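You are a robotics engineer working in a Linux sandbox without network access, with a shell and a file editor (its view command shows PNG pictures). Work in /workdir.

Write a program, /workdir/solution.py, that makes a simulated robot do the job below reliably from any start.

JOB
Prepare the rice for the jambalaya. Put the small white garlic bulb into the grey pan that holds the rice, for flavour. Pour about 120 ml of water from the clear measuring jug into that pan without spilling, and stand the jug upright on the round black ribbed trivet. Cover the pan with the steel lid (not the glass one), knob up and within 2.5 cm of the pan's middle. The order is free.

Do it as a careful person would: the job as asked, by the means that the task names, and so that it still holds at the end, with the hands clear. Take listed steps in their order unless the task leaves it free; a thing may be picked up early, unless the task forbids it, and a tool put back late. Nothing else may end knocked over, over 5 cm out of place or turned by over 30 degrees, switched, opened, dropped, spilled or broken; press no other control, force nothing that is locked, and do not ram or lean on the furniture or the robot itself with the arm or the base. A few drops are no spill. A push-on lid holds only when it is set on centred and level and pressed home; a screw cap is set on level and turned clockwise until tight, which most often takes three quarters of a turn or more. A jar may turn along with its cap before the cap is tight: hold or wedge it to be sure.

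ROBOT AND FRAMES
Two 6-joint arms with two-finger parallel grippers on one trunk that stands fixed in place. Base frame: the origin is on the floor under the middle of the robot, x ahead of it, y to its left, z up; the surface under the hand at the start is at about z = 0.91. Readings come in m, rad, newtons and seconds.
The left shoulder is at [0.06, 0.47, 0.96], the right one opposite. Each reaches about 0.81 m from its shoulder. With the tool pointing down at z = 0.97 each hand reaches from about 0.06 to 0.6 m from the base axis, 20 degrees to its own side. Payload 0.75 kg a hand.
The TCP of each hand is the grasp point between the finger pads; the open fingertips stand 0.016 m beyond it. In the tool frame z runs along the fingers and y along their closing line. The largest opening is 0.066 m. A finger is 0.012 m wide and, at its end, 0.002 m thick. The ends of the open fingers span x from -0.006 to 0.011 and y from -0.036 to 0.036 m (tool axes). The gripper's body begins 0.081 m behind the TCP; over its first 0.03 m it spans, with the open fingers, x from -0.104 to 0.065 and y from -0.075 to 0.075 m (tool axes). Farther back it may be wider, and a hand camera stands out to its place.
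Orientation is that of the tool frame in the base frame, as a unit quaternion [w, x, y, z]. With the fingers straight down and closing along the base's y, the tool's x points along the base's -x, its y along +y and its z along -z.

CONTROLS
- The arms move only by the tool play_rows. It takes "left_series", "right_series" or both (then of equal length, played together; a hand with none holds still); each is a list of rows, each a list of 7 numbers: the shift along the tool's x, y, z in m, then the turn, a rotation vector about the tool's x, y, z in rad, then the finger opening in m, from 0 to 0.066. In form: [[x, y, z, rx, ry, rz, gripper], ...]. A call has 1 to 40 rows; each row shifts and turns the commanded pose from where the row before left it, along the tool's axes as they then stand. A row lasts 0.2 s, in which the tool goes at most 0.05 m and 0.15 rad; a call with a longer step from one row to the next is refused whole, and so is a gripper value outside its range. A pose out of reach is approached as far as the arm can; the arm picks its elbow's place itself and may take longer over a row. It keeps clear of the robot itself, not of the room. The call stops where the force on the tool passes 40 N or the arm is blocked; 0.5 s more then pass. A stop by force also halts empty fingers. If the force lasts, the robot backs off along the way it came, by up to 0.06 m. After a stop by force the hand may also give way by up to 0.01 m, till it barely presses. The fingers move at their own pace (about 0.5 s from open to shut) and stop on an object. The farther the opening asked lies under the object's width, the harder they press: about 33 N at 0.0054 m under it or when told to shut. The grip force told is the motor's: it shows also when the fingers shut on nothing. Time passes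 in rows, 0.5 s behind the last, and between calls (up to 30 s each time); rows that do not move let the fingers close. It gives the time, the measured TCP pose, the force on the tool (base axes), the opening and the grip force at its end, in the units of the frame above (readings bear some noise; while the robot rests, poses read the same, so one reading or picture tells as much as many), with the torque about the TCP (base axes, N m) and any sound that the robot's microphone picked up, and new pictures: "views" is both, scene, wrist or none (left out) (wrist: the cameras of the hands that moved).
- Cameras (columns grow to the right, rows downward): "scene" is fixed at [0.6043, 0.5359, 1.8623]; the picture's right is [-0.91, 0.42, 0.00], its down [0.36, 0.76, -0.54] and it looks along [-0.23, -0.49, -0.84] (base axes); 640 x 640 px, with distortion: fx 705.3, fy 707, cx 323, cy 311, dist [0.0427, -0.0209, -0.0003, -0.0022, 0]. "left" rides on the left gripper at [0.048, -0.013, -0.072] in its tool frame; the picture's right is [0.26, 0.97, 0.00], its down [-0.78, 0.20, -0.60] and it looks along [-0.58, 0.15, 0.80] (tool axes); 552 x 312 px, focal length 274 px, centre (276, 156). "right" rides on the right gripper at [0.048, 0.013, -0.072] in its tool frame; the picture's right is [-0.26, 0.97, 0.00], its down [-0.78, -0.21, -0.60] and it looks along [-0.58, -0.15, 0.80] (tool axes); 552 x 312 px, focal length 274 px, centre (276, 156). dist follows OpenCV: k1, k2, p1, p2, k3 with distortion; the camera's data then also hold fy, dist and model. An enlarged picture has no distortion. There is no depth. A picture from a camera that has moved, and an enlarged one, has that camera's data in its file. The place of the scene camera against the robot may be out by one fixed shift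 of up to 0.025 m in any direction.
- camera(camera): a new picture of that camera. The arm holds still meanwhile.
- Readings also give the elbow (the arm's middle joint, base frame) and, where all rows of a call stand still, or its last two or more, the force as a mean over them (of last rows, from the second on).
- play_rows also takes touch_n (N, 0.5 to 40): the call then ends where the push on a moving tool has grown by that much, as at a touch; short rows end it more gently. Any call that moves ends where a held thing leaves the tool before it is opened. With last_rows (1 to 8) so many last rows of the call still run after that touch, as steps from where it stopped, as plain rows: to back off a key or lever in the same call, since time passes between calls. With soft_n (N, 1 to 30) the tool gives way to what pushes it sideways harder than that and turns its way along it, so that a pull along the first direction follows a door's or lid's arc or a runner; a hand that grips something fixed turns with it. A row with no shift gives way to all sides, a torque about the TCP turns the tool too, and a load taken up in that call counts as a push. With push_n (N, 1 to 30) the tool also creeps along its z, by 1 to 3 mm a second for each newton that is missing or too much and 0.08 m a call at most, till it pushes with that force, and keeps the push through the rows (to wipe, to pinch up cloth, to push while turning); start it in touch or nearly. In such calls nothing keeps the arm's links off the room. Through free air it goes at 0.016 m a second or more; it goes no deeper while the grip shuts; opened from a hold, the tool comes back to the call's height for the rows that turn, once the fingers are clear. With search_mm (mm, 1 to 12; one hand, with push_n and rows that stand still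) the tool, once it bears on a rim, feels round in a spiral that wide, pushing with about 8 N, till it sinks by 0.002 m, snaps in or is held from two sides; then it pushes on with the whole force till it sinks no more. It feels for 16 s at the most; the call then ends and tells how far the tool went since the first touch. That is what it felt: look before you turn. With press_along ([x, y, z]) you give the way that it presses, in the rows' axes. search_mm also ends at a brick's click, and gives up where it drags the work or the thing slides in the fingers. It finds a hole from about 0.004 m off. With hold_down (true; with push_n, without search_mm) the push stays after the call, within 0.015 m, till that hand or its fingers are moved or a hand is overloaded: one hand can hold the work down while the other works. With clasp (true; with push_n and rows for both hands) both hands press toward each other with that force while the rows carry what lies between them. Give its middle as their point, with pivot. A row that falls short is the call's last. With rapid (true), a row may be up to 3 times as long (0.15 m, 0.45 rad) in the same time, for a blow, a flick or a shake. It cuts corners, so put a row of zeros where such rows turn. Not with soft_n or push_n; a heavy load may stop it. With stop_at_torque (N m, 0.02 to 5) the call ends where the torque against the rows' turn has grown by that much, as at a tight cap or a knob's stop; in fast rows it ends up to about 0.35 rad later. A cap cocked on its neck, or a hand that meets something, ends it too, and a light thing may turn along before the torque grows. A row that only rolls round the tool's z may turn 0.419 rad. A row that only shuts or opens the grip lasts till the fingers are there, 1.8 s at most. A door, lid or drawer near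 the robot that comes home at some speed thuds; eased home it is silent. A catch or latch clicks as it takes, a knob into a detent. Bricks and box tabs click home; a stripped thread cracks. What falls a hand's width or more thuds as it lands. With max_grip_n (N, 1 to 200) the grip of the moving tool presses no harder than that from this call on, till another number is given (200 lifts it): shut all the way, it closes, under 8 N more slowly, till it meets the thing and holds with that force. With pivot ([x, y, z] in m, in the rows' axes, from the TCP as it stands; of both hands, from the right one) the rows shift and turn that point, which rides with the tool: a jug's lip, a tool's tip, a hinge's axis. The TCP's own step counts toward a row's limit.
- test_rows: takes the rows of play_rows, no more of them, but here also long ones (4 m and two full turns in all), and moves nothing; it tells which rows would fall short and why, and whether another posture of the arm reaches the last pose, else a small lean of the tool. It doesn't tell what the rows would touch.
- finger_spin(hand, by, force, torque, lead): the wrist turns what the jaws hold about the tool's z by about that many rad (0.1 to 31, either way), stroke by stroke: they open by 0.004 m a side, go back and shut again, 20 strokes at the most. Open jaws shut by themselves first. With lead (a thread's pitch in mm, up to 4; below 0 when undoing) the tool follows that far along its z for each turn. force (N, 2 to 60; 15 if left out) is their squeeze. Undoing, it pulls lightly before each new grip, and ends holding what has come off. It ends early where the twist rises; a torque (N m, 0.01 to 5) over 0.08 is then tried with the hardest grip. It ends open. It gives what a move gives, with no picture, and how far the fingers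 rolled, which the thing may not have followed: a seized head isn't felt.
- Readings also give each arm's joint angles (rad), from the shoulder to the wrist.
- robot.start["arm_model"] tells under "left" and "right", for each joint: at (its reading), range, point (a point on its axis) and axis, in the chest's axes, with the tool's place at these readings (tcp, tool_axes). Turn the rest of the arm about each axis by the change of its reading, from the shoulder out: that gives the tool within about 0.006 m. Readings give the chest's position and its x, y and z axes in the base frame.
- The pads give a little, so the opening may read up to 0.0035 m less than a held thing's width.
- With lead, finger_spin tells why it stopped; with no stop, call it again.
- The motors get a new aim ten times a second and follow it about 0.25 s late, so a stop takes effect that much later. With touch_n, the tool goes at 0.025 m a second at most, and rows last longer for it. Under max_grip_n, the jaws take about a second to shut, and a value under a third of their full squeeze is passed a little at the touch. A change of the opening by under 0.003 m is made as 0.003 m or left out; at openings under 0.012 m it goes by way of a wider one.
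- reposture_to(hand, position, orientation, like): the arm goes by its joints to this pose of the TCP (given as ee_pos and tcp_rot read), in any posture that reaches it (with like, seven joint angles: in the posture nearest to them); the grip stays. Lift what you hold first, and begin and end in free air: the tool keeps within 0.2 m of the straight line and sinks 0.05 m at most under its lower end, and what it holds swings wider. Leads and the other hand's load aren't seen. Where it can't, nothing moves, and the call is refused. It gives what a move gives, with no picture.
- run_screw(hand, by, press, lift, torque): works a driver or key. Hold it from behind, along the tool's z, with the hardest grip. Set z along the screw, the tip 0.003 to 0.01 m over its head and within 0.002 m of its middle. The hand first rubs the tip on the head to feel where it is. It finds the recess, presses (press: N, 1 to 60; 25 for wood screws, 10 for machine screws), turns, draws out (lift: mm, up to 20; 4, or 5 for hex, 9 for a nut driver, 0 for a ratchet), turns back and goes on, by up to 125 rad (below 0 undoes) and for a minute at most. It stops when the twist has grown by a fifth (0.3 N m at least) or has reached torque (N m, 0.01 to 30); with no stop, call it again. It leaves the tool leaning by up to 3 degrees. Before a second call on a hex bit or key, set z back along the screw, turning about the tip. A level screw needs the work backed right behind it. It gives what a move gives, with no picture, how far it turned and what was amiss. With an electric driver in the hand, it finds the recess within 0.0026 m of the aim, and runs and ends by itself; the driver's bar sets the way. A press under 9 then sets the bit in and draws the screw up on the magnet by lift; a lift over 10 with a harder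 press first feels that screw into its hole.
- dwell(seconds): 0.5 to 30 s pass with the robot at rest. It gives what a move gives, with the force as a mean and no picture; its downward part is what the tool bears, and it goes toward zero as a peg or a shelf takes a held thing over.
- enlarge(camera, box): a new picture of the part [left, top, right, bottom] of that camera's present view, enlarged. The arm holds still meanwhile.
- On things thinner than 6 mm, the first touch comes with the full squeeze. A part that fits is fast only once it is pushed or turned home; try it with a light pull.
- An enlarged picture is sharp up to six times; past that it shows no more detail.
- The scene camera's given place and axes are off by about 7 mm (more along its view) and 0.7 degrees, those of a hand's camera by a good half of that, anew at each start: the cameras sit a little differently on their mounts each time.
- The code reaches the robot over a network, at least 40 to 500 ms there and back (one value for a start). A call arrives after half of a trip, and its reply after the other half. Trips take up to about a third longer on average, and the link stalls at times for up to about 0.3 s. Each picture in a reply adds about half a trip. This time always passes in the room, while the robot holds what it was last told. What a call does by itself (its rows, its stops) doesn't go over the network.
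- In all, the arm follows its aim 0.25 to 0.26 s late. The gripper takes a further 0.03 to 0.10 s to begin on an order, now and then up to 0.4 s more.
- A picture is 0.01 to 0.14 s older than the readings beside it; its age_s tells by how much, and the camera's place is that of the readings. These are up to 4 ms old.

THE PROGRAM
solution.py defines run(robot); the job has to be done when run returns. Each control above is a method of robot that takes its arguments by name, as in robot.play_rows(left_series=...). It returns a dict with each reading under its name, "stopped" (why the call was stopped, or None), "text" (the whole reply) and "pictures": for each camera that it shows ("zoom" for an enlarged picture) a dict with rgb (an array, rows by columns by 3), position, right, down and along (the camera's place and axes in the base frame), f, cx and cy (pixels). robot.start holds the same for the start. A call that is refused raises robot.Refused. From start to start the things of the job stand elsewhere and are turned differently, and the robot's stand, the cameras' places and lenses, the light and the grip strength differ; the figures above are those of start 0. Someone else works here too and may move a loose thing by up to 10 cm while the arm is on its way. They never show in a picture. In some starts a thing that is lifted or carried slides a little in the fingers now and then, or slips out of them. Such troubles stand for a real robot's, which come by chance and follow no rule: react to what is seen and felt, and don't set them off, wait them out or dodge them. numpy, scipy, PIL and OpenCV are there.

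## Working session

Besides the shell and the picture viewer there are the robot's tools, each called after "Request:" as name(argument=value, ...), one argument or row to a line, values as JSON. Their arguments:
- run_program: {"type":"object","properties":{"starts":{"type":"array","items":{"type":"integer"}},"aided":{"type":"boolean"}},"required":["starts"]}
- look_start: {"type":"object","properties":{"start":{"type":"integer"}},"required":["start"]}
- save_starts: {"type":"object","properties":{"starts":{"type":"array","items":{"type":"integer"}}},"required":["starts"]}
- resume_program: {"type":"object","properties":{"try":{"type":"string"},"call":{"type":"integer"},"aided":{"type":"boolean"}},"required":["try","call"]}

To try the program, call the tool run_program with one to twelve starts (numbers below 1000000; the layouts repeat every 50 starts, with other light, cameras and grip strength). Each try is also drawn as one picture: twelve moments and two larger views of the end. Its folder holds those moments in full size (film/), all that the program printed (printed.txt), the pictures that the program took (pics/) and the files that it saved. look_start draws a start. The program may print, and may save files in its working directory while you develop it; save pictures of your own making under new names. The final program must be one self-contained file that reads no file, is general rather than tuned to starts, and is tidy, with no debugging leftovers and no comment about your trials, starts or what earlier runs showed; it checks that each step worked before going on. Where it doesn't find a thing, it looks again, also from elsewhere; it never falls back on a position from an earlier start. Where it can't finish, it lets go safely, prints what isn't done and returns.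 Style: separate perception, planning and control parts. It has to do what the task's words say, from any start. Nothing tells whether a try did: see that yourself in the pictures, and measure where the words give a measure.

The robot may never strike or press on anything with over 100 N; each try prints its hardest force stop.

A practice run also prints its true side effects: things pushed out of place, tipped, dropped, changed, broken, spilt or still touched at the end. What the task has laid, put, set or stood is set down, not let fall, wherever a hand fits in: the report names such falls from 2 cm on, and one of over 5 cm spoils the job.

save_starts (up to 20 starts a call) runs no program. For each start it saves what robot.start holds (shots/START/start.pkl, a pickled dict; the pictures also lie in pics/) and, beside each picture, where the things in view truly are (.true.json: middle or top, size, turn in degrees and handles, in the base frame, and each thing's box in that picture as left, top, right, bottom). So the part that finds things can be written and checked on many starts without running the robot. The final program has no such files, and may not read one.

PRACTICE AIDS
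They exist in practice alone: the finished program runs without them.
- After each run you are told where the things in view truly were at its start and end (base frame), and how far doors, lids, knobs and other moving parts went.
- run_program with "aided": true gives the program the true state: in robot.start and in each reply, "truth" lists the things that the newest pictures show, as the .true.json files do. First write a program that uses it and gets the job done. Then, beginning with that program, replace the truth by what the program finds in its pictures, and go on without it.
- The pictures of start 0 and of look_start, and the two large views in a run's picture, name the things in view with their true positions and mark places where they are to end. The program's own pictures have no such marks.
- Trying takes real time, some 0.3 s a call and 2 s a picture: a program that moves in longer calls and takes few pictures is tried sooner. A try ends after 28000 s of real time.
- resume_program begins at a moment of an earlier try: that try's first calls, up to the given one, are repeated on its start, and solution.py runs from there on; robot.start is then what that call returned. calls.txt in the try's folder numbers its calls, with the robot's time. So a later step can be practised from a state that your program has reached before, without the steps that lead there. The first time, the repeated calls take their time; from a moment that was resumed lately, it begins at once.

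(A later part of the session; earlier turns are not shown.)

```bash
cd /workdir; cat src/p5_plan.py
```

```text
# ======================================================================================
# Planning: kinematics, clearance and the choice of poses
# ======================================================================================

UPPER_ARM, FOREARM, HAND_LENGTH, ELBOW_BEND = 0.3059, 0.3, 0.1997, 0.1965
JOINT_LOW = np.array([-2.96, -1.815, 0.035, -2.96, -1.83, -2.96])
JOINT_HIGH = np.array([2.96, 1.22, 3.1, 2.96, 2.199, 2.96])
EASY_REACH, FULL_REACH = 0.582, 0.601  # from shoulder to wrist
TRAVEL_HEIGHT = COUNTER + 0.22  # of an empty hand
CARRY_HEIGHT = COUNTER + PAN_HEIGHT + 0.04  # of the underside of a carried thing
FULLY_OPEN, HANDLE_OPENING = 0.066, 0.031
HOVER, LAST_BIT = 0.04, 0.015  # heights from which a thing is lowered
PAD = np.array([0.003, 0.0, 0.0])  # the middle between the finger pads, in the tool frame
SIDE_SIGN = {"left": 1, "right": -1}


def shoulder_of(side):
    return np.array([0.06, 0.47 * SIDE_SIGN[side], 0.96])


def tool_axes(heading, lean):
    """Fingers that close level, swung from straight down toward a heading."""
    return yawed(heading) @ np.diag([-1.0, 1.0, -1.0]) @ turn([0, -lean, 0])


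def gripping(point, heading, lean, beyond=0.0, roll=0.0):
    """The tool pose that has its pads on a point, or some way beyond it."""
    axes = tool_axes(heading, lean) @ yawed(roll)
    return Pose(point - axes @ PAD, axes).advanced(beyond)


def parking_pose(side):
    return Pose(np.array([0.23, 0.58 * SIDE_SIGN[side], COUNTER + 0.27]), tool_axes(0.0, 0.0))


def joint_angles(side, places, axes):
    """Joint angles for many tool poses, with the wrist bent forward, and the wrist's place from the shoulder."""
    wrist = places - axes[:, :, 2] * HAND_LENGTH - shoulder_of(side)
    span = np.clip(np.linalg.norm(wrist, axis=1), 0.05, UPPER_ARM + FOREARM - 1e-6)
    swing = np.arctan2(wrist[:, 1], wrist[:, 0])
    lift = (np.arctan2(np.hypot(wrist[:, 0], wrist[:, 1]), wrist[:, 2]) - ELBOW_BEND
            - np.arccos((UPPER_ARM ** 2 + span ** 2 - FOREARM ** 2) / (2 * UPPER_ARM * span)))
    elbow = np.pi + ELBOW_BEND - np.arccos((UPPER_ARM ** 2 + FOREARM ** 2 - span ** 2) / (2 * UPPER_ARM * FOREARM))
    rest = Rotation.from_euler("ZY", np.column_stack([swing, lift + elbow])).inv().as_matrix() @ axes
    roll, spin = np.arctan2(rest[:, 1, 2], rest[:, 0, 2]), np.arctan2(rest[:, 2, 1], -rest[:, 2, 0])
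    pitch, mirror = np.arccos(np.clip(rest[:, 2, 2], -1, 1)), -SIDE_SIGN[side]
    return np.column_stack([mirror * swing, lift, elbow, mirror * roll, pitch, mirror * spin]), wrist


def in_steps(route, distance, angle):
    """Places and axes along a route of poses, no farther apart than a distance and an angle."""
    places, axes = [route[0].at[None]], [route[0].axes[None]]
    for a, b in zip(route, route[1:]):
        swing = rotvec_of(b.axes @ a.axes.T)
        count = int(max(np.linalg.norm(b.at - a.at) / distance, np.linalg.norm(swing) / angle)) + 1
        shares = np.arange(1, count + 1)[:, None] / count
        places.append(a.at + shares * (b.at - a.at))
        axes.append(Rotation.from_rotvec(shares * swing).as_matrix() @ a.axes)
    return np.concatenate(places), np.concatenate(axes)


def penalty(value, fine, fatal):
    """Nothing while a value is fine, up to 1 as it nears the fatal one, and infinite beyond."""
    share = (value - fine) / (fatal - fine)
    return np.inf if share > 1 else max(share, 0.0) ** 2


@lru_cache(maxsize=None)
def hand_points(opening):
    """Points along all edges of the hand's blocks."""
    edges = []
    for front, back in hand_blocks(opening):
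        edges += [*zip(front, back), *zip(front, np.roll(front, 1, axis=0)), *zip(back, np.roll(back, 1, axis=0))]
    return np.concatenate([line(a, b, int(np.linalg.norm(b - a) / 0.012) + 2) for a, b in edges])


def clearance(points, obstacles):
    """The least distance from some points to upright cylinders and tubes on the counter."""
    least = np.inf
    for obstacle in obstacles:
        radial = np.hypot(points[..., 0] - obstacle.x, points[..., 1] - obstacle.y)
        beside = np.maximum(radial - obstacle.radius, obstacle.hollow - radial)
        above = points[..., 2] - COUNTER - obstacle.top
        gaps = np.hypot(np.maximum(beside, 0), np.maximum(above, 0)) + np.minimum(np.maximum(beside, above), 0)
        least = min(least, gaps.min())
    return least


@dataclass
class Load:
    """A thing in the fingers."""
    shape: Shape
    opening: float  # of the fingers when they are clear of it
    held_at: np.ndarray  # the TCP in the thing's frame
    axes: np.ndarray  # the thing's axes in the tool frame

    @classmethod
    def taken(cls, shape, opening, thing, tool):
        return cls(shape, opening, thing.inverse()(tool.at), tool.axes.T @ thing.axes)

    @property
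    def in_tool(self):
        return Pose(-self.axes @ self.held_at, self.axes)

    def tool_for(self, thing):
        return thing @ self.in_tool.inverse()


@dataclass
class Plan:
    cost: float
    route: list  # tool poses; the last is the goal
    thing: Pose = None  # where the held thing is at the goal


def cheapest(plans):
    return min(plans, key=lambda plan: plan.cost)


def pouring_pose(pan, heading, tilt):
    """The jug, tilted about its lip, which comes in over the pan as the jug's belly lifts."""
    degrees = np.degrees(tilt)
    back = np.interp(degrees, [0, 25, 45], [0.125, 0.08, 0.025])
    height = np.interp(degrees, [0, 25, 42, 60], [0.135, 0.125, 0.092, 0.065])
    axes = yawed(heading) @ turn([0, -tilt, 0])
    return Pose(pan.at + back * level_direction(heading) + UP * (PAN_HEIGHT + height) - axes @ JUG_LIP, axes)


def water_kept(tilt):
    """How much water the jug can hold at a tilt."""
    heights = np.linspace(JUG_FLOOR, JUG_HEIGHT, 200)
    radii = 0.0474 + 0.07 * heights
    chord = np.clip((-0.064 + (JUG_HEIGHT - heights) / np.tan(tilt)) / radii, -1, 1)
    areas = radii ** 2 * (np.arcsin(chord) + chord * np.sqrt(1 - chord ** 2) + np.pi / 2)
    return 1e6 * areas.mean() * (JUG_HEIGHT - JUG_FLOOR)


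def tilt_keeping(volume):
    tilts = rad(np.arange(85.0, 15.0, -0.5))
    return np.interp(volume, [water_kept(tilt) for tilt in tilts], tilts)


class Planner:
    """Chooses routes for one arm among the things as they now stand."""

    def __init__(self, side, offset, world, eye):
        self.side, self.offset, self.world, self.eye = side, offset, world, eye
        self.shoulder = shoulder_of(side) + offset

    def strain(self, places, axes):
        joints, wrist = joint_angles(self.side, places - self.offset, axes)
        jumps = np.abs(np.diff(joints, axis=0, prepend=joints[:1]))
        return (penalty(np.linalg.norm(wrist, axis=1).max(), EASY_REACH, FULL_REACH)
                + penalty(np.hypot(wrist[:, 0], wrist[:, 1]).min(), 0.18, 0.11)
                + penalty(np.minimum(joints - JOINT_LOW, JOINT_HIGH - joints).min(), 0.3, 0.05)
                + penalty(joints[:, 4].min(), 0.4, 0.08) + penalty(jumps.max(), 0.5, 1.0) + 0.015 * jumps.sum())

    def cost(self, route, opening, load=None, besides=None, room=0.035):
        """How awkward a route is for the arm, and how close it takes hand and load to other things."""
        places, axes = in_steps(route, 0.025, 0.12)
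        cost = self.strain(places, axes)
        if cost == np.inf:
            return cost
        points = hand_points(opening)
        if load:
            points = np.concatenate([points, load.in_tool(load.shape.hull)])
        points = (points @ axes.transpose(0, 2, 1) + places[:, None]).astype(np.float32)
        obstacles = self.world.obstacles(besides=load.shape if load else besides)
        lowest = points[:, :len(hand_points(opening)), 2].min() - COUNTER
        return cost + 2 * penalty(clearance(points, obstacles), room, 0.002) + penalty(lowest, 0.008, 0.0)

    def heading_to(self, place):
        return bearing(place - self.shoulder)

    def overreach(self, pose):
        """How much too far out the wrist lies for an easy reach."""
        wrist = pose.advanced(-HAND_LENGTH).at - self.shoulder
        return max(np.hypot(wrist[0], wrist[1]) - np.sqrt(max(EASY_REACH ** 2 - wrist[2] ** 2, 0.04)), 0.0)

    def raised(self, pose, rise):
        """A pose lifted, and drawn toward the shoulder as far as an easy reach needs."""
        pose = pose.shifted(UP * max(rise, 0.0))
        return pose.shifted(-self.overreach(pose) * level_direction(self.heading_to(pose.advanced(-HAND_LENGTH).at)))

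    def between(self, a, b):
        """Poses on the way from one to another that keep within an easy reach."""
        return [self.raised(a.towards(b, share), 0.0) for share in (0.25, 0.5, 0.75)]

    def leaning_for_reach(self, point, heading, roll, stretch):
        """The most upright tool pose at a point that the arm reaches with at most this much overreach."""
        poses = (gripping(point, heading, lean, roll=roll) for lean in rad(np.arange(0, 80, 1.5)))
        return next((pose for pose in poses if self.overreach(pose) <= stretch), gripping(point, heading, rad(80)))

    def viewpoint(self, point, mount):
        """A pose from which the hand's camera looks down at a point."""
        axes = tool_axes(self.heading_to(point), rad(6))
        pose = Pose(point - axes @ (mount.at + 0.29 * mount.axes[:, 2]), axes)
        return self.raised(pose, TRAVEL_HEIGHT - pose.at[2])

    def travel(self, start, goal):
        """A route for the empty hand, over everything; it may turn the hand first or last."""
        up, over = (self.raised(pose, TRAVEL_HEIGHT - pose.at[2]) for pose in (start, goal))
        halfway = (up.at + over.at) / 2
        vias = [self.between(up, over)] + [[self.raised(Pose(halfway, tool_axes(self.heading_to(halfway) + rad(swing), rad(35))), 0)]
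                       for swing in (-60, 0, 60)]
        routes = [[start, up, *via, over, goal] for via in vias]
        return cheapest(Plan(self.cost(route, FULLY_OPEN, room=0.02), route) for route in routes)

    def lift(self, tool, load):
        rise = CARRY_HEIGHT - (tool @ load.in_tool)(load.shape.hull)[:, 2].min()
        return [tool, tool.shifted(UP * np.clip(rise, 0, 0.015)), self.raised(tool, rise)]

    def carry(self, start, goal, load):
        """A route with a load, which goes up over other things as far as it needs to."""
        up, over = self.lift(start, load), self.lift(goal, load)[-1]
        routes = [[*up, *self.between(up[-1], over), over, goal], [*up, goal]]
        return cheapest(Plan(self.cost(route, load.opening, load), route) for route in routes)

    def best_grasp(self, start, shape, approaches, opening, afterwards):
        """Of several (cost, approach) pairs, the one that best suits the way there and what follows."""
        rated = []
        for cost, approach in approaches:
            load = Load.taken(shape, opening, self.world[shape], approach[-1])
            cost += self.cost(approach, opening, besides=shape) + self.cost(self.lift(approach[-1], load), opening, load)
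            rated.append((cost, approach, load))
        best = Plan(np.inf, [])
        for cost, approach, load in sorted(rated, key=lambda each: each[0]):
            if cost >= best.cost:
                break
            way = self.travel(start, approach[0])
            if cost + way.cost < best.cost:
                later = afterwards(self.lift(approach[-1], load)[-1], load)
                best = cheapest([best, Plan(cost + way.cost + later, way.route[:-1] + approach)])
        return best

    def approaches_from_above(self, point, leans, beyond):
        for lean in rad(leans):
            for swing in rad([0, -20, 20, -40, 40, -65, 65]):
                grasp = gripping(point, self.heading_to(point) + swing, lean, beyond)
                yield 0.3 * lean + 0.1 * abs(swing), [grasp.advanced(-0.11), grasp.advanced(-0.04), grasp]

    def approaches_to_handle(self):
        """The fingers swoop in from the side, to close on the flat faces of the handle."""
        jug = self.world[JUG]
        point = jug(handle_middle(0.09))
        for side in (1, -1):
            for swing in rad([0, 7, 14]):
                heading = jug.yaw + side * (np.pi / 2 + swing)
                for lean in rad([57, 63, 69, 76, 83]):
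                    grasp = gripping(point, heading, lean, 0.006)
                    yield (abs(lean - rad(67)) + 3 * swing,
                           [gripping(point, heading, lean - rad(25), -0.11), grasp.advanced(-0.045), grasp])

    def garlic_grasp(self, start):
        approaches = self.approaches_from_above(self.world[GARLIC](UP * GARLIC_WAIST), [10, 25, 40, 55], -0.007)
        return self.best_grasp(start, GARLIC, approaches, FULLY_OPEN, lambda tool, load: 0.0)

    def lid_grasp(self, start):
        approaches = self.approaches_from_above(self.world[LID](UP * KNOB_MIDDLE), [15, 25, 35, 43, 50, 56, 62, 68], 0)
        return self.best_grasp(start, LID, approaches, FULLY_OPEN,
                               lambda tool, load: self.set_down(tool, load, self.world.lid_seat).cost)

    def jug_grasp(self, start):
        def afterwards(tool, load):
            pour = self.pour(tool, load)
            return pour.cost + self.set_down(pour.route[-1], load, self.world.jug_seat).cost

        return self.best_grasp(start, JUG, self.approaches_to_handle(), HANDLE_OPENING, afterwards)

    def deepest_in_pan(self, spot, heading, roll):
        """The lowest pose over a spot in the pan at which the hand, even if a little off, misses the rim."""
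        play = np.array([[-0.004], [0.0], [0.004]]) * level_direction(heading)
        obstacles = self.world.obstacles(besides=GARLIC)
        for height in np.arange(PAN_FLOOR + GARLIC_WAIST + 0.007, PAN_HEIGHT + 0.02, 0.003):
            pose = self.leaning_for_reach(spot + UP * height, heading, roll, 0.016)
            if clearance(pose(hand_points(FULLY_OPEN)) + play[:, None], obstacles) > 0:
                break
        return pose

    def into_pan(self, start, load):
        """The route over the pan, and down to just above the lowest place that the hand can take the garlic to.

        Where the hand has to lean far, it goes deeper when it is rolled over by half a turn.
        """
        pan, up, plans = self.world[PAN], self.lift(start, load), []
        for roll, swing in rad([(0, 0), (0, 25), (0, -25), (180, 9), (180, -9), (180, 18), (180, -18)]):
            heading = self.heading_to(pan.at) + swing
            for aside in np.arange(-0.016, 0.025, 0.008):
                spot = pan.at + aside * level_direction(heading)
                bottom = self.deepest_in_pan(spot, heading, roll)
                entry = self.leaning_for_reach(spot + UP * (PAN_HEIGHT + 0.07), heading, roll, 0.005)
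                route = [*up, *self.between(up[-1], entry), entry, bottom.shifted(UP * LAST_BIT)]
                cost = self.cost(route[:-1], FULLY_OPEN, load) + 100 * (bottom.at[2] - COUNTER) + 0.2 * roll
                plans.append(Plan(cost + 5 * abs(aside), route))
        return cheapest(plans)

    def hidden_share(self, tool, thing, shape):
        """How much of a held thing the hand hides from the scene camera."""
        rays = thing(shape.hull) - self.eye
        hand = tool(hand_points(HANDLE_OPENING)) - self.eye
        along = rays @ hand.T / np.linalg.norm(rays, axis=1)[:, None]
        aside = (hand ** 2).sum(axis=1) - along ** 2
        return ((aside < 0.018 ** 2) & (along < np.linalg.norm(rays, axis=1)[:, None])).any(axis=1).mean()

    def pour(self, start, load):
        """The route to the place beside the pan from which the jug is best tipped."""
        plans = []
        for heading in rad(np.arange(0, 360, 12)):
            jugs = [pouring_pose(self.world[PAN], heading, rad(tilt)) for tilt in (0, 25, 45, 60, 72)]
            sweep = [load.tool_for(jug) for jug in jugs]
            cost = self.cost(sweep, HANDLE_OPENING, load, room=0.012)
            if cost < np.inf:
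                way = self.carry(start, sweep[0], load)
                plans.append(Plan(cost + way.cost + self.hidden_share(sweep[0], jugs[0], JUG), way.route, jugs[0]))
        return cheapest(plans + [Plan(np.inf, [start])])

    def set_down(self, start, load, seat):
        """The route to a pose just over a seat, with the thing turned so that the hand can leave."""
        plans = []
        for heading in rad(np.arange(0, 360, 12)):
            thing = Pose(seat + UP * HOVER, yawed(heading))
            hover = load.tool_for(thing)
            down = hover.shifted(-UP * HOVER)
            cost = self.cost([hover, down, down.advanced(-0.07)], load.opening, besides=load.shape, room=0.025)
            if cost < np.inf:
                way = self.carry(start, hover, load)
                plans.append(Plan(cost + way.cost, way.route, thing))
        return cheapest(plans + [Plan(np.inf, [start])])
```

```bash
cd /workdir; cat src/p7_job.py
```

```text
# ======================================================================================
# The job
# ======================================================================================

WATER_WANTED, WATER_SHORTFALL, TRIAL_POUR = 120, 9, 65
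ATTEMPTS = 5
WRIST_GIVE = rad(4)  # by about this much the full jug leans the hand over


class Job:
    def __init__(self, robot):
        self.robot, self.world = robot, World()
        self.left, self.right = Arm(robot, "left"), Arm(robot, "right")
        self.scene = SceneCamera(robot, self.world, [self.left, self.right])
        self.taken_from = {}
        self.water_at_first, self.water_now, self.tilt_bias = None, None, None

    def planner(self, arm):
        return Planner(arm.side, arm.offset, self.world, self.scene.eye)

    @staticmethod
    def route_of(plan, purpose):
        if plan.cost == np.inf:
            raise Setback(f"there is no clear way to {purpose}")
        return plan.route[1:]

    # ---- looking

    def travel(self, arm, goal):
        arm.move(self.planner(arm).travel(arm.tool, goal).route[1:], BRISK, rest=1)

    def park(self, arm):
        if not arm.load and arm.tool.gap_to(parking_pose(arm.side))[0] > 0.05:
            self.travel(arm, parking_pose(arm.side))

    def look_down_at(self, arm, point):
        self.travel(arm, self.planner(arm).viewpoint(point, arm.mount))

    def search_with_hands(self, shape):
        for x, y in [(0.42, 0.15), (0.42, -0.2), (0.42, 0.38), (0.42, -0.4), (0.62, 0.2), (0.62, -0.25)]:
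            arm = self.left if y > 0 else self.right
            if arm.load:
                continue
            self.look_down_at(arm, np.array([x, y, COUNTER]))
            view = arm.view()
            found = self.world.candidates(view, JUG_BODY if shape is JUG else shape, 0.025, 0.04)
            sighting = found[0] if found and found[0].merit > 0.62 else None
            if sighting and shape is JUG:
                sighting = with_heading(view, sighting.pose)
            if sighting:
                self.world.poses[shape] = Pose(sighting.pose.at * [1, 1, 0] + UP * COUNTER, yawed(sighting.pose.yaw))
            self.park(arm)
            if sighting:
                self.scene.confirm(shape, self.world[shape])
                return True
        return False

    def find(self, shape):
        """Bring a thing's place up to date: by a close look, a wide one, or from the hands."""
        if shape in self.world.poses and self.scene.confirm(shape, self.world[shape]):
            return
        for arm in (self.left, self.right):
            self.park(arm)
        if not (self.scene.find(shape) or self.search_with_hands(shape)):
            raise Setback(f"the {shape.name} is nowhere to be seen")

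    def align(self, arm, shape, across, tilt, anchor):
        """See a standing thing from the hand, and take any difference for an error of the arm."""
        known, view = self.world[shape], arm.view()
        self.world.hide_pan(view, known)
        sighting = locate(view, shape, known, across, min(across, 0.025), 0.002 if shape is GARLIC else tilt, least=0.35)
        if not sighting:
            raise Setback(f"the {shape.name} is not where it was")
        seen = sighting.pose
        arm.correct_to(arm.tool.turned(known.axes @ seen.axes.T, seen(anchor)).shifted(known(anchor) - seen(anchor)))

    def measure_load(self, arm, tilt):
        """See the held thing with the scene camera, and correct the arm and the hold by that."""
        load = arm.load
        guess = arm.tool @ load.in_tool
        view = self.scene.look_at(load.shape, guess, 0.03)
        sighting = locate(view, load.shape, guess, 0.25 * tilt + 0.008, 0.25 * tilt + 0.005, tilt)
        if not sighting:
            return view, None
        arm.correct_to(Pose(sighting.pose(load.held_at), arm.tool.axes))
        load.axes = arm.tool.axes.T @ sighting.pose.axes
        return view, sighting.pose

    # ---- handling

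    def pick(self, arm, shape, choose_grasp, opening, thinnest):
        self.find(shape)
        thing = self.world[shape]
        self.look_down_at(arm, thing(UP * shape.height / 2))
        self.align(arm, shape, 0.05, 0.06, UP * shape.height / 2)
        *way, near, grasp = self.route_of(choose_grasp(self.planner(arm), arm.tool), f"the {shape.name}")
        anchor = thing.inverse()(grasp.at)
        arm.opening = opening
        arm.go(way, BRISK, 0.004)
        self.align(arm, shape, 0.022, 0.045, anchor)
        arm.go([near], STEADY, 0.003)
        self.align(arm, shape, 0.014, 0.02, anchor)
        arm.go([near], GENTLE)
        arm.go([grasp], GENTLE)
        self.align(arm, shape, 0.01, 0.01, anchor)
        arm.settle(grasp, 0.003)
        arm.grip(Load.taken(shape, opening, thing, arm.tool), thinnest)
        self.taken_from[shape] = self.world.poses.pop(shape)
        arm.move([grasp.shifted(UP * 0.025)], GENTLE, rest=1)

    def hold_at(self, arm, goal):
        """Bring the held thing to a pose as the scene camera sees it; gives the last view and pose."""
        for tilt in (0.06, 0.025, 0.025):
            view, seen = self.measure_load(arm, tilt)
            if not seen:
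                break
            distance, angle = seen.gap_to(goal)
            if distance < 0.004 and angle < rad(2):
                break
            arm.go([arm.load.tool_for(goal)], GENTLE)
        else:
            view, seen = self.measure_load(arm, 0.025)
        return view, seen

    def still_there(self, shape):
        before = self.world[shape]
        if not self.scene.confirm(shape, before) or level_distance(before.at, self.world[shape].at) > 0.008:
            raise Setback(f"the {shape.name} is not where it was")

    def set_down(self, arm, seat, support=None):
        shape = arm.load.shape
        plan = self.planner(arm).set_down(arm.tool, arm.load, seat)
        arm.go(self.route_of(plan, f"the place for the {shape.name}"), STEADY, 0.005)
        _, seen = self.hold_at(arm, plan.thing)
        seated = plan.thing.shifted(-UP * HOVER)
        if seen:
            arm.move([arm.load.tool_for(seated.shifted(-UP * 0.004))], GENTLE, rest=2)
            for extra in (0.009, 0.015):
                _, seen = self.measure_load(arm, 0.035)
                if not seen or seen.at[2] - seat[2] < 0.004:
                    break
                arm.move([arm.tool.shifted(-UP * extra)], GENTLE, rest=2)
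        else:
            arm.move([arm.load.tool_for(seated.shifted(-UP * 0.02))], GENTLE, touch_n=7)
        arm.release()
        self.world.poses[shape] = seated
        self.back_off(arm)

    def back_off(self, arm):
        away = arm.tool.advanced(-0.06)
        arm.move([away], (0.05, 0.2))

    # ---- the steps

    def survey(self):
        for arm in (self.left, self.right):
            self.park(arm)
        for shape in (PAN, LID, TRIVET, JUG, GARLIC):
            if shape not in self.world.poses:
                self.find(shape)
        self.world.note_jars(self.scene.view_of(self.scene.picture), 0.027)
        self.world.note_jars(self.right.view(), 0.04)

    def add_garlic(self):
        arm = self.left
        if not arm.load:
            self.pick(arm, GARLIC, Planner.garlic_grasp, FULLY_OPEN, 0.03)
        self.find(PAN)
        *way, entry, bottom = self.route_of(self.planner(arm).into_pan(arm.tool, arm.load), "the pan")
        arm.go([*way, entry], (0.12, 0.6), 0.006)
        self.align(arm, PAN, 0.04, 0.06, UP * PAN_HEIGHT)
        halfway = entry.towards(bottom, 0.5)
        arm.go([halfway], GENTLE)
        self.align(arm, PAN, 0.012, 0.02, UP * PAN_HEIGHT)
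        arm.go([bottom], GENTLE)
        arm.move([bottom.shifted(-UP * (LAST_BIT + 0.006))], GENTLE, touch_n=6)
        arm.release()
        arm.move([bottom, entry], (0.05, 0.3), rest=1)
        arm.view()
        self.park(arm)

    def tip(self, heading, tilt):
        """Tip the jug over the pan, hold it till the stream has died down, and right it."""
        arm = self.right

        def sweep(begin, end):
            tilts = np.linspace(begin, end, int(abs(end - begin) / rad(4)) + 2)[1:]
            return [arm.load.tool_for(pouring_pose(self.world[PAN], heading, each)) for each in tilts]

        dry = min(tilt_keeping(self.water_now), tilt) - rad(9)
        arm.go(sweep(0.0, dry), (0.07, rad(13)), 0.004)
        try:
            self.still_there(PAN)
            arm.move(sweep(dry, tilt), (0.03, rad(4)), rest=15)
            reached = (arm.tool @ arm.load.in_tool).tilt
        finally:
            if arm.load:
                arm.move(sweep((arm.tool @ arm.load.in_tool).tilt, 0.0), (0.07, rad(14)), rest=4)
        return reached

    def add_water(self):
        arm = self.right
        if not arm.load:
            self.pick(arm, JUG, Planner.jug_grasp, HANDLE_OPENING, 0.003)
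            arm.load.axes = arm.load.axes @ turn([0, -WRIST_GIVE, 0])
        self.find(PAN)
        plan = self.planner(arm).pour(arm.tool, arm.load)
        arm.go(self.route_of(plan, "the side of the pan"), STEADY, 0.005)
        aimed = None
        for _ in range(6):
            view, jug = self.hold_at(arm, plan.thing)
            if not jug:
                raise Setback("the jug in the hand cannot be made out")
            volume, _ = water_in(view, jug, 50, 750)
            if self.water_at_first is None:
                self.water_at_first = volume
            if aimed and self.water_now - volume > 12:
                self.tilt_bias = tilt_keeping(volume) - aimed
            self.water_now = volume
            missing = WATER_WANTED - (self.water_at_first - volume)
            print(f"Water in the pan: {WATER_WANTED - missing:.0f} ml")
            if missing < WATER_SHORTFALL:
                return
            if self.tilt_bias is not None:
                aimed = tilt_keeping(volume - missing) - self.tilt_bias
            else:
                aimed = aimed + rad(2.5) if aimed else tilt_keeping(volume - min(missing, TRIAL_POUR)) - rad(1)
            self.tip(plan.thing.yaw, aimed)
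        raise Trouble("too little water came out of the jug")

    def stand_jug(self):
        arm = self.right
        if not arm.load:
            self.pick(arm, JUG, Planner.jug_grasp, HANDLE_OPENING, 0.003)
        self.find(TRIVET)
        self.set_down(arm, self.world.jug_seat)
        self.park(arm)
        self.check_seated(JUG, self.world.jug_seat, 0.035)

    def cover_pan(self):
        arm = self.left
        if not arm.load:
            self.pick(arm, LID, Planner.lid_grasp, FULLY_OPEN, 0.015)
        self.find(PAN)
        self.set_down(arm, self.world.lid_seat)
        self.park(arm)
        self.check_seated(LID, self.world.lid_seat, 0.015)

    def check_seated(self, shape, seat, tolerance):
        if not self.scene.confirm(shape, self.world[shape]):
            raise Setback(f"the {shape.name} is not where it was set down")
        pose = self.world[shape]
        if level_distance(pose.at, seat) > tolerance or pose.tilt > rad(8):
            raise Setback(f"the {shape.name} does not sit well")

    def recover(self):
        for arm in (self.left, self.right):
            if not arm.load and arm.tool.gap_to(parking_pose(arm.side))[0] > 0.05:
                if arm.opening == 0:
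                    arm.set_fingers(HANDLE_OPENING if arm is self.right else FULLY_OPEN)
                self.back_off(arm)
                self.park(arm)

    def attempt(self, step):
        for _ in range(ATTEMPTS - 1):
            try:
                return step()
            except Setback as setback:
                print(f"Trying again, because {setback}.")
                self.recover()
        return step()


def run(robot):
    job = Job(robot)
    steps = [("find the things", job.survey), ("put the garlic into the pan", job.add_garlic),
             ("pour the water", job.add_water), ("stand the jug on the trivet", job.stand_jug),
             ("cover the pan", job.cover_pan)]
    for number, (_, step) in enumerate(steps):
        try:
            job.attempt(step)
        except (Trouble, robot.Refused) as trouble:
            print(f"Stopping, because {trouble}. Not done: " + ", ".join(name for name, _ in steps[number:]) + ".")
            return
    print("Done.")
```

```bash
cd /workdir; cat dev/wrap.py dev/lib.py dev/nopour.py dev/mont.py; for s in 0 7 15 27; do echo == $s; cat runs/013_start$s/log.txt | cut -c1-220; done
```

```text
# ---------------- development wrapper
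import pickle, time, traceback
np.set_printoptions(precision=4, suppress=True, linewidth=200)
_TN={'pan':'rice pan','steel lid':'steel lid','trivet':'trivet','garlic':'garlic bulb','jug':'measuring jug'}
class _Rec:
    def __init__(s,robot): s.robot=robot; s.start=robot.start; s.Refused=robot.Refused; s.n=0; s.calls=[]; s.fits=[]; s.T={}; s.t=0; s.note(robot.start); s.f=open('log.txt','w')
    def note(s,r):
        seen=set()
        for t in r.get('truth',[]):
            if 'centre' in t and t['name'] not in seen: s.T[t['name']]=t; seen.add(t['name'])
        s.t=r.get('time_s',s.t)
    def log(s,*a): print(f'[{s.n} {s.t:.0f}s]',*a,file=s.f,flush=True)
    def __getattr__(s,name):
        def f(**kw):
            t0=time.time(); r=getattr(s.robot,name)(**kw); s.n+=1; s.note(r); s.calls.append((s.n,name,kw,dict(r),time.time()-t0))
            extra=[l for l in r['text'].split('\n') if not l.startswith(('left_','right_','time_s','chest','left joints','right joints','stops so far','taken')) and 'of its own' not in l]
            if extra: s.log(name,extra)
            return r
        return f
def _true(name):
    t=_R.T.get(_TN[name])
    if t is None: return None
    c=np.array(t['centre'],float); c[2]=t['foot_top_z'][0]; a=rad(t['yaw'])
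    if name=='jug': c=c-0.013*level_direction(a)
    return Pose(c,yawed(a)),t['tilt']
_mm=lambda v:np.round(np.asarray(v)*1000).astype(int).tolist()
_locate=locate
def locate(view,shape,guess,across,vertical,tilt,least=0.45):
    t0=time.time(); s=_locate(view,shape,guess,across,vertical,tilt,0.0); who=traceback.extract_stack(limit=2)[0].name
    _R.fits.append(dict(n=_R.n,who=who,shape=[k for k in('JUG','JUG_BODY','PAN','LID','TRIVET','GARLIC') if globals()[k] is shape][0],cam=(view.camera.at,view.camera.axes),usable=view.usable>0,guess=(guess.at,guess.axes),args=(across,vertical,tilt,least),pose=s and (s.pose.at,s.pose.axes),merit=s and s.merit,truth=_R.T.get(_TN[shape.name])))
    if s is None: _R.log(who,shape.name,'NONE'); return None
    tr=_true(shape.name); h=UP*shape.height/2
    _R.log(who,shape.name,f'merit {s.merit:.2f} shown {s.shown:.2f}{" REJECTED" if s.merit<=least else ""} shift',_mm(s.pose(h)-guess(h)),'turn',np.degrees(rotvec_of(s.pose.axes@guess.axes.T)).round(1),f'tilt {np.degrees(s.pose.tilt):.1f}',('vs true',_mm(s.pose.at-tr[0].at),tr[1]) if tr and who!='align' else '',f'{time.time()-t0:.1f}s')
    return s if s.merit>least else None
_wh=with_heading
def with_heading(view,body,least=0.45):
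    s=_wh(view,body,0.0); tr=_true('jug')
    _R.log('heading',s and f'merit {s.merit:.2f} yaw {np.degrees(s.pose.yaw):.1f}',tr and f'true {np.degrees(tr[0].yaw):.0f}')
    return s if s and s.merit>least else None
_wi=water_in
def water_in(view,jug,least,most):
    r=_wi(view,jug,least,most); _R.log('water %.1f standout %.2f'%r); return r
def _traced(cls,name,after):
    f=getattr(cls,name)
    def g(self,*a,**k):
        try: r=f(self,*a,**k)
        except Exception as e: _R.log(name,'raised',repr(e)); raise
        _R.log(name,after(self,a,r)); return r
    setattr(cls,name,g)
_traced(Arm,'settle',lambda s,a,r:f'{s.side} left {_mm(a[0].at-s.tool.at)} {np.degrees(s.tool.gap_to(a[0])[1]):.1f}deg lead {_mm(s.lead.at)} {np.degrees(rotvec_of(s.lead.axes)).round(1)} offset {_mm(s.offset)} twist {np.degrees(rotvec_of(s.twist)).round(1)}')
_traced(Arm,'grip',lambda s,a,r:f'{a[0].shape.name} width {s.width} truth {_R.T.get(_TN[a[0].shape.name],{}).get("centre")}')
_traced(Arm,'release',lambda s,a,r:f'width {s.width} tool {s.tool.at}')
_traced(Job,'tip',lambda s,a,r:f'aimed {np.degrees(a[1]):.2f} reached {np.degrees(r):.2f}')
_ro=Job.route_of
def _route_of(plan,purpose):
    g=plan.route[-1] if plan.route else None
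    _R.log('plan',purpose,f'{plan.cost:.2f}',g and f'{g.at} heading {np.degrees(wrapped(bearing(g.axes[:,1])-np.pi/2)):.0f} lean {np.degrees(np.arccos(-g.axes[2,2])):.0f}'); return _ro(plan,purpose)
Job.route_of=staticmethod(_route_of)
_print=print
def print(*a,**k):
    _print(*a,**k)
    if 'file' not in k: _R.log('PRINT',*a)
_run=run
def run(robot):
    global _R
    _R=_Rec(robot)
    try: (_MAIN if '_MAIN' in globals() else _run)(_R)
    except Exception: print(traceback.format_exc())
    finally: pickle.dump((_R.start,_R.calls,_R.fits),open('calls.pkl','wb'))
import sys,glob,pickle,json,time
import numpy as np
np.set_printoptions(precision=4,suppress=True,linewidth=200)
for f in sorted(glob.glob('/workdir/src/p*.py')): exec(compile(open(f).read(),f,'exec'))
def shot(s):
    d=pickle.load(open(f'/workdir/shots/{s}/start.pkl','rb')); T={}
    for c in ['scene','left','right']:
        for t in json.load(open(f'/workdir/shots/{s}/pics/000_{c}.true.json'))['things']:
            if 'centre' in t: T.setdefault(t['name'],t)
            elif t['name']=='trivet': T.setdefault('trivet',dict(t,centre=t['top'][:2]+[0.919]))
    return d,T
def tool_of(r,side):
    q=r[side+'_tcp_rot']; return Pose(np.array(r[side+'_ee_pos']),Rotation.from_quat([*q[1:],q[0]]).as_matrix())
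def draw(view,curves,scale=1,crop=None,col=(0,0,255),im=None,every=2):
    if im is None: im=cv2.resize(view.rgb[...,::-1].astype(np.uint8),None,fx=scale,fy=scale,interpolation=cv2.INTER_CUBIC)
    for k,p in curves:
        for u,v in ((view.project(p)[::every]+0.5)*scale-0.5).round().astype(int):
            if 0<=u<im.shape[1] and 0<=v<im.shape[0]: im[v,u]=col; im[min(v+1,im.shape[0]-1),u]=col
    return im
def mont(ims,cols,name='a.png',scale=1):
    rows=[]
    for k in range(0,len(ims),cols):
        r=ims[k:k+cols]; H=max(i.shape[0] for i in r)
        rows.append(np.hstack([np.pad(i,((0,H-i.shape[0]),(0,0),(0,0))) for i in r]))
    W=max(r.shape[1] for r in rows)
    im=np.vstack([np.pad(r,((0,0),(0,W-r.shape[1]),(0,0))) for r in rows])
    if scale!=1: im=cv2.resize(im,None,fx=scale,fy=scale,interpolation=cv2.INTER_AREA)
    cv2.imwrite('/workdir/pics/'+name,im)
def calls(run): return pickle.load(open(f'/workdir/runs/{run}/calls.pkl','rb'))
def truths(r):
    T={}
    for t in r.get('truth',[]):
        if 'centre' in t: T.setdefault(t['name'],t)
    return T
def true_pose(T,name):
    t=T[name]; c=np.array(t['centre'],float); c[2]=t.get('foot_top_z',[0.91])[0]; a=rad(t['yaw'])
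    if name=='measuring jug': c=c-0.013*level_direction(a)
    return Pose(c,yawed(a))
def flank(eye,heights,radii,kind):
    slope=np.gradient(radii,heights); rho=np.hypot(eye[0],eye[1])
    half=np.arccos(np.clip((radii+slope*(eye[2]-heights))/rho,-1,1)); out=[]
    for s in (1,-1):
        a=bearing(eye)+s*half; p=np.column_stack([radii*np.cos(a),radii*np.sin(a),heights]); out.append((kind,p[::s]))
    return out
def mount_of(st,side):
    p=st['pictures'][side]; M=tool_of(st,side).inverse()@View.reported_camera(p); v=View(p,M); c=finger_outline(0.066)
    g=np.mgrid[-12:13:1.5,-12:13:1.5,-8:9:4].reshape(3,-1).T/1000
    f=fit_outline(v,c,Pose(g[match(v,c,g,2.0).argmax()],np.eye(3)),[0.005]*3+[0.007]*3,6)
    return f.pose.inverse()@M
def handview(r,last,side,M):
    T=tool_of(last,side); v=View(r['pictures'][side],T@M)
    for sd in(1,-1): v.hide(T(np.vstack([finger_corners(last[side+'_gripper_width'],sd,z) for z in(0.016,-0.045,-0.07)])))
    return v,T
WATER_WANTED=0
ATTEMPTS=2
import sys,cv2,numpy as np,glob
# mont.py out cols scale files...
out,cols,sc=sys.argv[1],int(sys.argv[2]),float(sys.argv[3])
ims=[cv2.imread(f) for f in sys.argv[4:]]
ims=[cv2.resize(i,None,fx=sc,fy=sc,interpolation=cv2.INTER_AREA if sc<1 else cv2.INTER_CUBIC) for i in ims]
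rows=[]
for k in range(0,len(ims),cols):
    r=ims[k:k+cols]; H=max(i.shape[0] for i in r)
    rows.append(np.hstack([np.pad(i,((0,H-i.shape[0]),(0,0),(0,0))) for i in r]))
W=max(r.shape[1] for r in rows)
cv2.imwrite('/workdir/pics/'+out,np.vstack([np.pad(r,((0,0),(0,W-r.shape[1]),(0,0))) for r in rows]))
== 0
[4 6s] confirm pan merit 0.91 shown 1.00 shift [1, 2, 4] turn [ 0.4  0.5 -0. ] tilt 0.6 ('vs true', [-14, 9, -14], 0) 0.1s
[6 6s] confirm steel lid merit 0.84 shown 1.00 shift [0, 0, -1] turn [-0.4 -0.2  0. ] tilt 0.5 ('vs true', [-15, 11, 0], 0) 0.0s
[8 6s] confirm trivet merit 0.70 shown 1.00 shift [0, -1, 0] turn [-0.6 -0.1  0. ] tilt 0.6 ('vs true', [-12, 9, 3], 0) 0.0s
[10 6s] confirm jug merit 0.74 shown 1.00 shift [2, 13, 10] turn [-0.8 -0.1  0. ] tilt 0.8 ('vs true', [-13, 3, -4], 0) 0.1s
[10 6s] heading merit 0.86 yaw -111.1 true -111
[12 6s] confirm garlic merit 0.73 shown 1.00 shift [1, 1, 2] turn [-0.1  0.1 -0. ] tilt 0.2 ('vs true', [-15, 10, 3], 0) 0.1s
[14 6s] confirm garlic merit 0.73 shown 1.00 shift [1, 1, 2] turn [-0.1  0.1 -0. ] tilt 0.1 ('vs true', [-15, 10, 2], 0) 0.1s
[16 19s] align garlic merit 0.81 shown 1.00 shift [5, 11, 3] turn [-0. -0. -0.] tilt 0.0  0.0s
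[16 19s] plan the garlic 0.10 [0.4052 0.2427 0.9354] heading -32 lean 10
[17 22s] settle left left [0, 0, -2] 0.5deg lead [0, 0, 0] [0. 0. 0.] offset [-5, -11, -3] twist [0. 0. 0.]
[18 22s] align garlic merit 0.78 shown 1.00 shift [4, -11, -1] turn [0. 0. 0.] tilt 0.0  0.1s
[20 27s] settle left left [-1, 0, 0] 0.3deg lead [0, -1, -3] [-0.1  0.3 -0. ] offset [-9, 0, -2] twist [ 0.  0. -0.]
[21 27s] align garlic merit 0.84 shown 1.00 shift [2, -2, 0] turn [-0. -0. -0.] tilt 0.0  0.0s
[24 32s] settle left left [-1, 0, 1] 0.2deg lead [3, -2, 4] [-0.7 -0.5 -0.2] offset [-11, 2, -1] twist [ 0.  0. -0.]
[26 36s] settle left left [-1, 0, -1] 0.4deg lead [0, 0, -3] [-0.4  0.3 -0.2] offset [-11, 2, -1] twist [ 0.  0. -0.]
[27 36s] align garlic NONE
[27 36s] PRINT Trying again, because the garlic is not where it was.
[30 44s] confirm garlic merit 0.73 shown 1.00 shift [1, 1, 2] turn [-0.1  0.1 -0. ] tilt 0.1 ('vs true', [-15, 10, 2], 0) 0.1s
[32 49s] align garlic merit 0.80 shown 1.00 shift [-6, 13, 2] turn [-0. -0. -0.] tilt 0.0  0.0s
[32 49s] plan the garlic 0.10 [0.4053 0.2427 0.9354] heading -32 lean 10
[33 52s] settle left left [1, 0, 0] 0.3deg lead [0, 0, -3] [-0.4  0.3 -0.2] offset [-5, -10, -3] twist [ 0.  0. -0.]
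[34 52s] align garlic merit 0.78 shown 1.00 shift [4, -10, -1] turn [0. 0. 0.] tilt 0.0  0.0s
[35 55s] settle left left [1, 0, -1] 0.2deg lead [0, 0, -3] [-0.4  0.3 -0.2] offset [-9, 0, -2] twist [ 0.  0. -0.]
[36 55s] align garlic merit 0.84 shown 1.00 shift [2, -2, -1] turn [-0. -0. -0.] tilt 0.0  0.0s
[39 60s] settle left left [0, 0, 2] 0.2deg lead [3, -2, 2] [-0.7 -0.5  0.1] offset [-11, 2, -1] twist [ 0.  0. -0.]
[41 65s] settle left left [0, 0, 1] 0.3deg lead [0, 1, -4] [-0.3  0.1  0.2] offset [-11, 2, -1] twist [ 0.  0. -0.]
[42 65s] align garlic NONE
[42 65s] PRINT Stopping, because the garlic is not where it was. Not done: put the garlic into the pan, pour the water, stand the jug on the trivet, cover the pan.
== 7
[4 5s] confirm pan merit 0.96 shown 1.00 shift [1, 0, 2] turn [ 0.1 -0.   0. ] tilt 0.1 ('vs true', [15, 13, -3], 0) 0.1s
[6 5s] confirm steel lid merit 0.89 shown 1.00 shift [1, -1, 1] turn [-0.   0.3 -0. ] tilt 0.3 ('vs true', [19, 9, -1], 0) 0.1s
[8 5s] confirm trivet merit 0.67 shown 1.00 shift [-3, -2, -3] turn [-0.2  0.2 -0. ] tilt 0.3  0.0s
[10 5s] confirm jug merit 0.87 shown 1.00 shift [13, 9, 11] turn [-0.2 -0.  -0. ] tilt 0.2 ('vs true', [4, 11, -5], 0) 0.1s
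[10 5s] heading merit 0.96 yaw -82.4 true -82
[12 5s] confirm garlic merit 0.85 shown 1.00 shift [11, -1, 13] turn [ 0.   0.1 -0. ] tilt 0.1 ('vs true', [37, 10, 18], 0) 0.1s
[14 5s] confirm garlic merit 0.89 shown 1.00 shift [9, -1, 12] turn [ 0.1  0.  -0. ] tilt 0.1 ('vs true', [46, 10, 30], 0) 0.1s
[16 15s] align garlic merit 0.18 shown 1.00 REJECTED shift [-49, 6, -3] turn [-0.  0.  0.] tilt 0.1  0.0s
[16 15s] PRINT Trying again, because the garlic is not where it was.
[19 22s] confirm garlic merit 0.89 shown 1.00 shift [0, 0, 0] turn [ 0.1  0.  -0. ] tilt 0.1 ('vs true', [46, 10, 30], 0) 0.1s
[21 26s] align garlic merit 0.19 shown 1.00 REJECTED shift [-48, 6, -7] turn [-0. -0. -0.] tilt 0.1  0.0s
[21 26s] PRINT Stopping, because the garlic is not where it was. Not done: put the garlic into the pan, pour the water, stand the jug on the trivet, cover the pan.
== 15
[4 5s] confirm pan merit 0.89 shown 1.00 shift [0, 1, 0] turn [-1.   0.4  0. ] tilt 1.0 ('vs true', [-17, -22, -14], 0) 0.1s
[6 5s] confirm steel lid merit 0.87 shown 1.00 shift [0, 2, -1] turn [ 0.5 -0.4  0. ] tilt 0.7 ('vs true', [-15, -26, 6], 0) 0.1s
[8 5s] confirm trivet merit 0.77 shown 1.00 shift [0, 2, -4] turn [ 0.5 -0.4 -0. ] tilt 0.7  0.0s
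[10 5s] confirm jug merit 0.88 shown 1.00 shift [1, -5, 3] turn [ 0.5 -0.3  0. ] tilt 0.6 ('vs true', [-17, -23, -2], 0) 0.1s
[10 5s] heading merit 0.91 yaw 107.0 true 107
[12 5s] confirm garlic merit 0.73 shown 1.00 shift [0, -18, 13] turn [ 0.2  0.1 -0. ] tilt 0.2 ('vs true', [-16, -44, 18], 0) 0.1s
[14 5s] confirm garlic merit 0.85 shown 1.00 shift [2, -16, 14] turn [ 0.2 -0.2  0. ] tilt 0.3 ('vs true', [-14, -60, 32], 0) 0.1s
[16 18s] align garlic merit 0.84 shown 1.00 shift [1, 54, -21] turn [0. 0. 0.] tilt 0.3  0.1s
[16 18s] plan the garlic 0.10 [0.5197 0.1759 0.9672] heading -28 lean 10
[19 24s] settle left left [0, -1, 3] 0.7deg lead [-2, 2, 16] [-1.3 -1.5 -0.2] offset [-1, -54, 21] twist [-0. -0.  0.]
[20 24s] align garlic merit 0.84 shown 1.00 shift [6, 5, -3] turn [ 0. -0.  0.] tilt 0.3  0.0s
[22 29s] settle left left [1, -1, -1] 0.4deg lead [-1, 0, 0] [-0.5 -0.1 -0.1] offset [-8, -59, 23] twist [ 0.  0. -0.]
[23 29s] align garlic merit 0.90 shown 1.00 shift [2, 1, -3] turn [ 0. -0.  0.] tilt 0.3  0.0s
[24 31s] settle left left [1, 1, -1] 0.3deg lead [-1, 0, 0] [-0.5 -0.1 -0.1] offset [-9, -60, 27] twist [ 0.  0. -0.]
[27 36s] settle left left [1, 0, 2] 0.3deg lead [1, 0, 0] [-0.1  0.1 -0. ] offset [-9, -60, 27] twist [ 0.  0. -0.]
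[28 36s] align garlic merit 0.91 shown 0.88 shift [0, 1, -2] turn [ 0. -0.  0.] tilt 0.3  0.0s
[28 36s] settle left left [1, 1, 0] 0.3deg lead [1, 0, 0] [-0.1  0.1 -0. ] offset [-9, -62, 28] twist [ 0.  0. -0.]
[29 38s] grip garlic width 0.0559 truth [0.532, 0.235, 0.936]
[31 41s] confirm pan merit 0.90 shown 1.00 shift [0, 0, 0] turn [ 0.   0.1 -0. ] tilt 0.1 ('vs true', [-17, -22, 0], 0) 0.1s
[31 41s] plan the pan 3.23 [ 0.4084 -0.0133  0.957 ] heading -50 lean 0
[32 46s] settle left left [-1, -2, 4] 0.8deg lead [1, 0, 0] [-0.1  0.1 -0. ] offset [-9, -62, 28] twist [ 0.  0. -0.]
[33 46s] align pan merit 0.28 shown 0.25 REJECTED shift [14, -43, 22] turn [-2.6 -2.3 -0. ] tilt 3.4  0.5s
[33 46s] PRINT Trying again, because the pan is not where it was.
[34 46s] confirm pan merit 0.86 shown 0.92 shift [2, -3, 4] turn [ 0.3 -0.3  0. ] tilt 0.4 ('vs true', [-16, -24, 4], 0) 0.0s
[34 46s] plan the pan 3.21 [ 0.4094 -0.0124  0.957 ] heading -50 lean 0
[35 48s] settle left left [0, 0, 5] 0.8deg lead [1, 0, 0] [-0.1  0.1 -0. ] offset [-9, -62, 28] twist [ 0.  0. -0.]
[36 48s] align pan merit 0.28 shown 0.25 REJECTED shift [13, -43, 22] turn [-2.4 -3.2  0. ] tilt 4.0  0.4s
[36 48s] PRINT Stopping, because the pan is not where it was. Not done: put the garlic into the pan, pour the water, stand the jug on the trivet, cover the pan.
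== 27
[4 5s] confirm pan merit 0.95 shown 1.00 shift [2, 0, 4] turn [-0.9  0.2 -0. ] tilt 0.9 ('vs true', [1, -41, 5], 0) 0.2s
[6 5s] confirm steel lid merit 0.93 shown 1.00 shift [0, 0, -1] turn [0.  0.1 0. ] tilt 0.1 ('vs true', [1, -41, 0], 0) 0.0s
[8 5s] confirm trivet merit 0.70 shown 1.00 shift [-3, -1, -4] turn [-0.2  0.1  0. ] tilt 0.2  0.0s
[10 5s] confirm jug merit 0.75 shown 1.00 shift [-5, 1, -5] turn [-0.4  0.9  0. ] tilt 1.0 ('vs true', [-17, -49, -16], 0) 0.1s
[10 5s] heading merit 0.85 yaw 70.5 true 71
[12 5s] confirm garlic merit 0.88 shown 1.00 shift [12, -5, 14] turn [0.1 0.2 0. ] tilt 0.2 ('vs true', [20, -50, 21], 0) 0.1s
[14 5s] confirm garlic merit 0.88 shown 1.00 shift [2, -1, 2] turn [0.1 0.2 0. ] tilt 0.2 ('vs true', [21, -50, 23], 0) 0.1s
[16 15s] align garlic merit 0.78 shown 1.00 shift [-27, 51, -7] turn [ 0.  0. -0.] tilt 0.2  0.0s
[16 15s] plan the garlic 0.09 [0.4961 0.2059 0.9585] heading -28 lean 10
[17 18s] settle left left [0, 1, 1] 0.6deg lead [0, 0, 0] [0. 0. 0.] offset [27, -51, 7] twist [-0. -0.  0.]
[18 18s] align garlic merit 0.85 shown 0.83 shift [4, 5, -10] turn [ 0. -0. -0.] tilt 0.2  0.1s
[20 22s] settle left left [0, 0, 0] 0.2deg lead [-1, 1, -3] [-0.3  0.3  0.1] offset [23, -56, 17] twist [ 0. -0. -0.]
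[21 22s] align garlic merit 0.87 shown 1.00 shift [0, -2, -4] turn [0. 0. 0.] tilt 0.2  0.0s
[22 24s] settle left left [0, -2, 0] 0.2deg lead [-1, 1, -3] [-0.3  0.3  0.1] offset [23, -53, 21] twist [ 0. -0. -0.]
[23 26s] settle left left [0, -2, 0] 0.2deg lead [-1, 1, -3] [-0.3  0.3  0.1] offset [23, -53, 21] twist [ 0. -0. -0.]
[24 26s] align garlic merit 0.86 shown 1.00 shift [0, -1, -1] turn [0. 0. 0.] tilt 0.2  0.0s
[24 26s] settle left left [0, -2, -1] 0.1deg lead [-1, 1, -3] [-0.3  0.3  0.1] offset [23, -52, 22] twist [ 0. -0. -0.]
[25 28s] grip garlic width 0.0564 truth [0.474, 0.258, 0.936]
[27 30s] confirm pan merit 0.95 shown 1.00 shift [0, 0, 0] turn [-0. -0.  0.] tilt 0.0 ('vs true', [1, -41, 0], 0) 0.1s
[27 30s] plan the pan 6.19 [ 0.603  -0.0329  0.9792] heading 121 lean 36
[29 40s] settle left left [-1, 1, 0] 0.4deg lead [1, -1, 8] [-1.  -0.6  0.3] offset [23, -52, 22] twist [ 0. -0. -0.]
[30 40s] align pan merit 0.47 shown 0.35 shift [25, -6, 17] turn [ 2.5 -2.8 -0. ] tilt 3.8  0.5s
[31 43s] play_rows ['left hand out of reach, approached as far as the arm can: row 7 (row 7: the arm is stretched; short by 0.003 m and 0.017 rad)']
[32 44s] play_rows ['left hand out of reach, approached as far as the arm can: row 3 (row 3: the arm is stretched; short by 0.003 m and 0.017 rad)']
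[33 45s] play_rows ['left hand out of reach, approached as far as the arm can: row 2 (row 2: the arm is stretched; short by 0.004 m and 0.017 rad)']
[34 46s] play_rows ['left hand out of reach, approached as far as the arm can: row 2 (row 2: the arm is stretched; short by 0.004 m and 0.017 rad)']
[34 46s] settle left left [6, -4, -5] 1.4deg lead [15, -9, -4] [ 4.8  0.2 -0.9] offset [3, -41, 6] twist [-2.2  0.7 -3. ]
[35 46s] align pan merit 0.22 shown 0.21 REJECTED shift [0, 2, -1] turn [-0.   0.1 -0. ] tilt 0.1  0.0s
[35 46s] PRINT Trying again, because the pan is not where it was.
[36 46s] confirm pan merit 0.95 shown 0.80 shift [0, 0, 0] turn [ 0. -0. -0.] tilt 0.0 ('vs true', [1, -41, 0], 0) 0.0s
[36 46s] plan the pan inf [ 0.5897 -0.0192  1.0069] heading -40 lean 39
[36 46s] PRINT Stopping, because there is no clear way to the pan. Not done: put the garlic into the pan, pour the water, stand the jug on the trivet, cover the pan.
```

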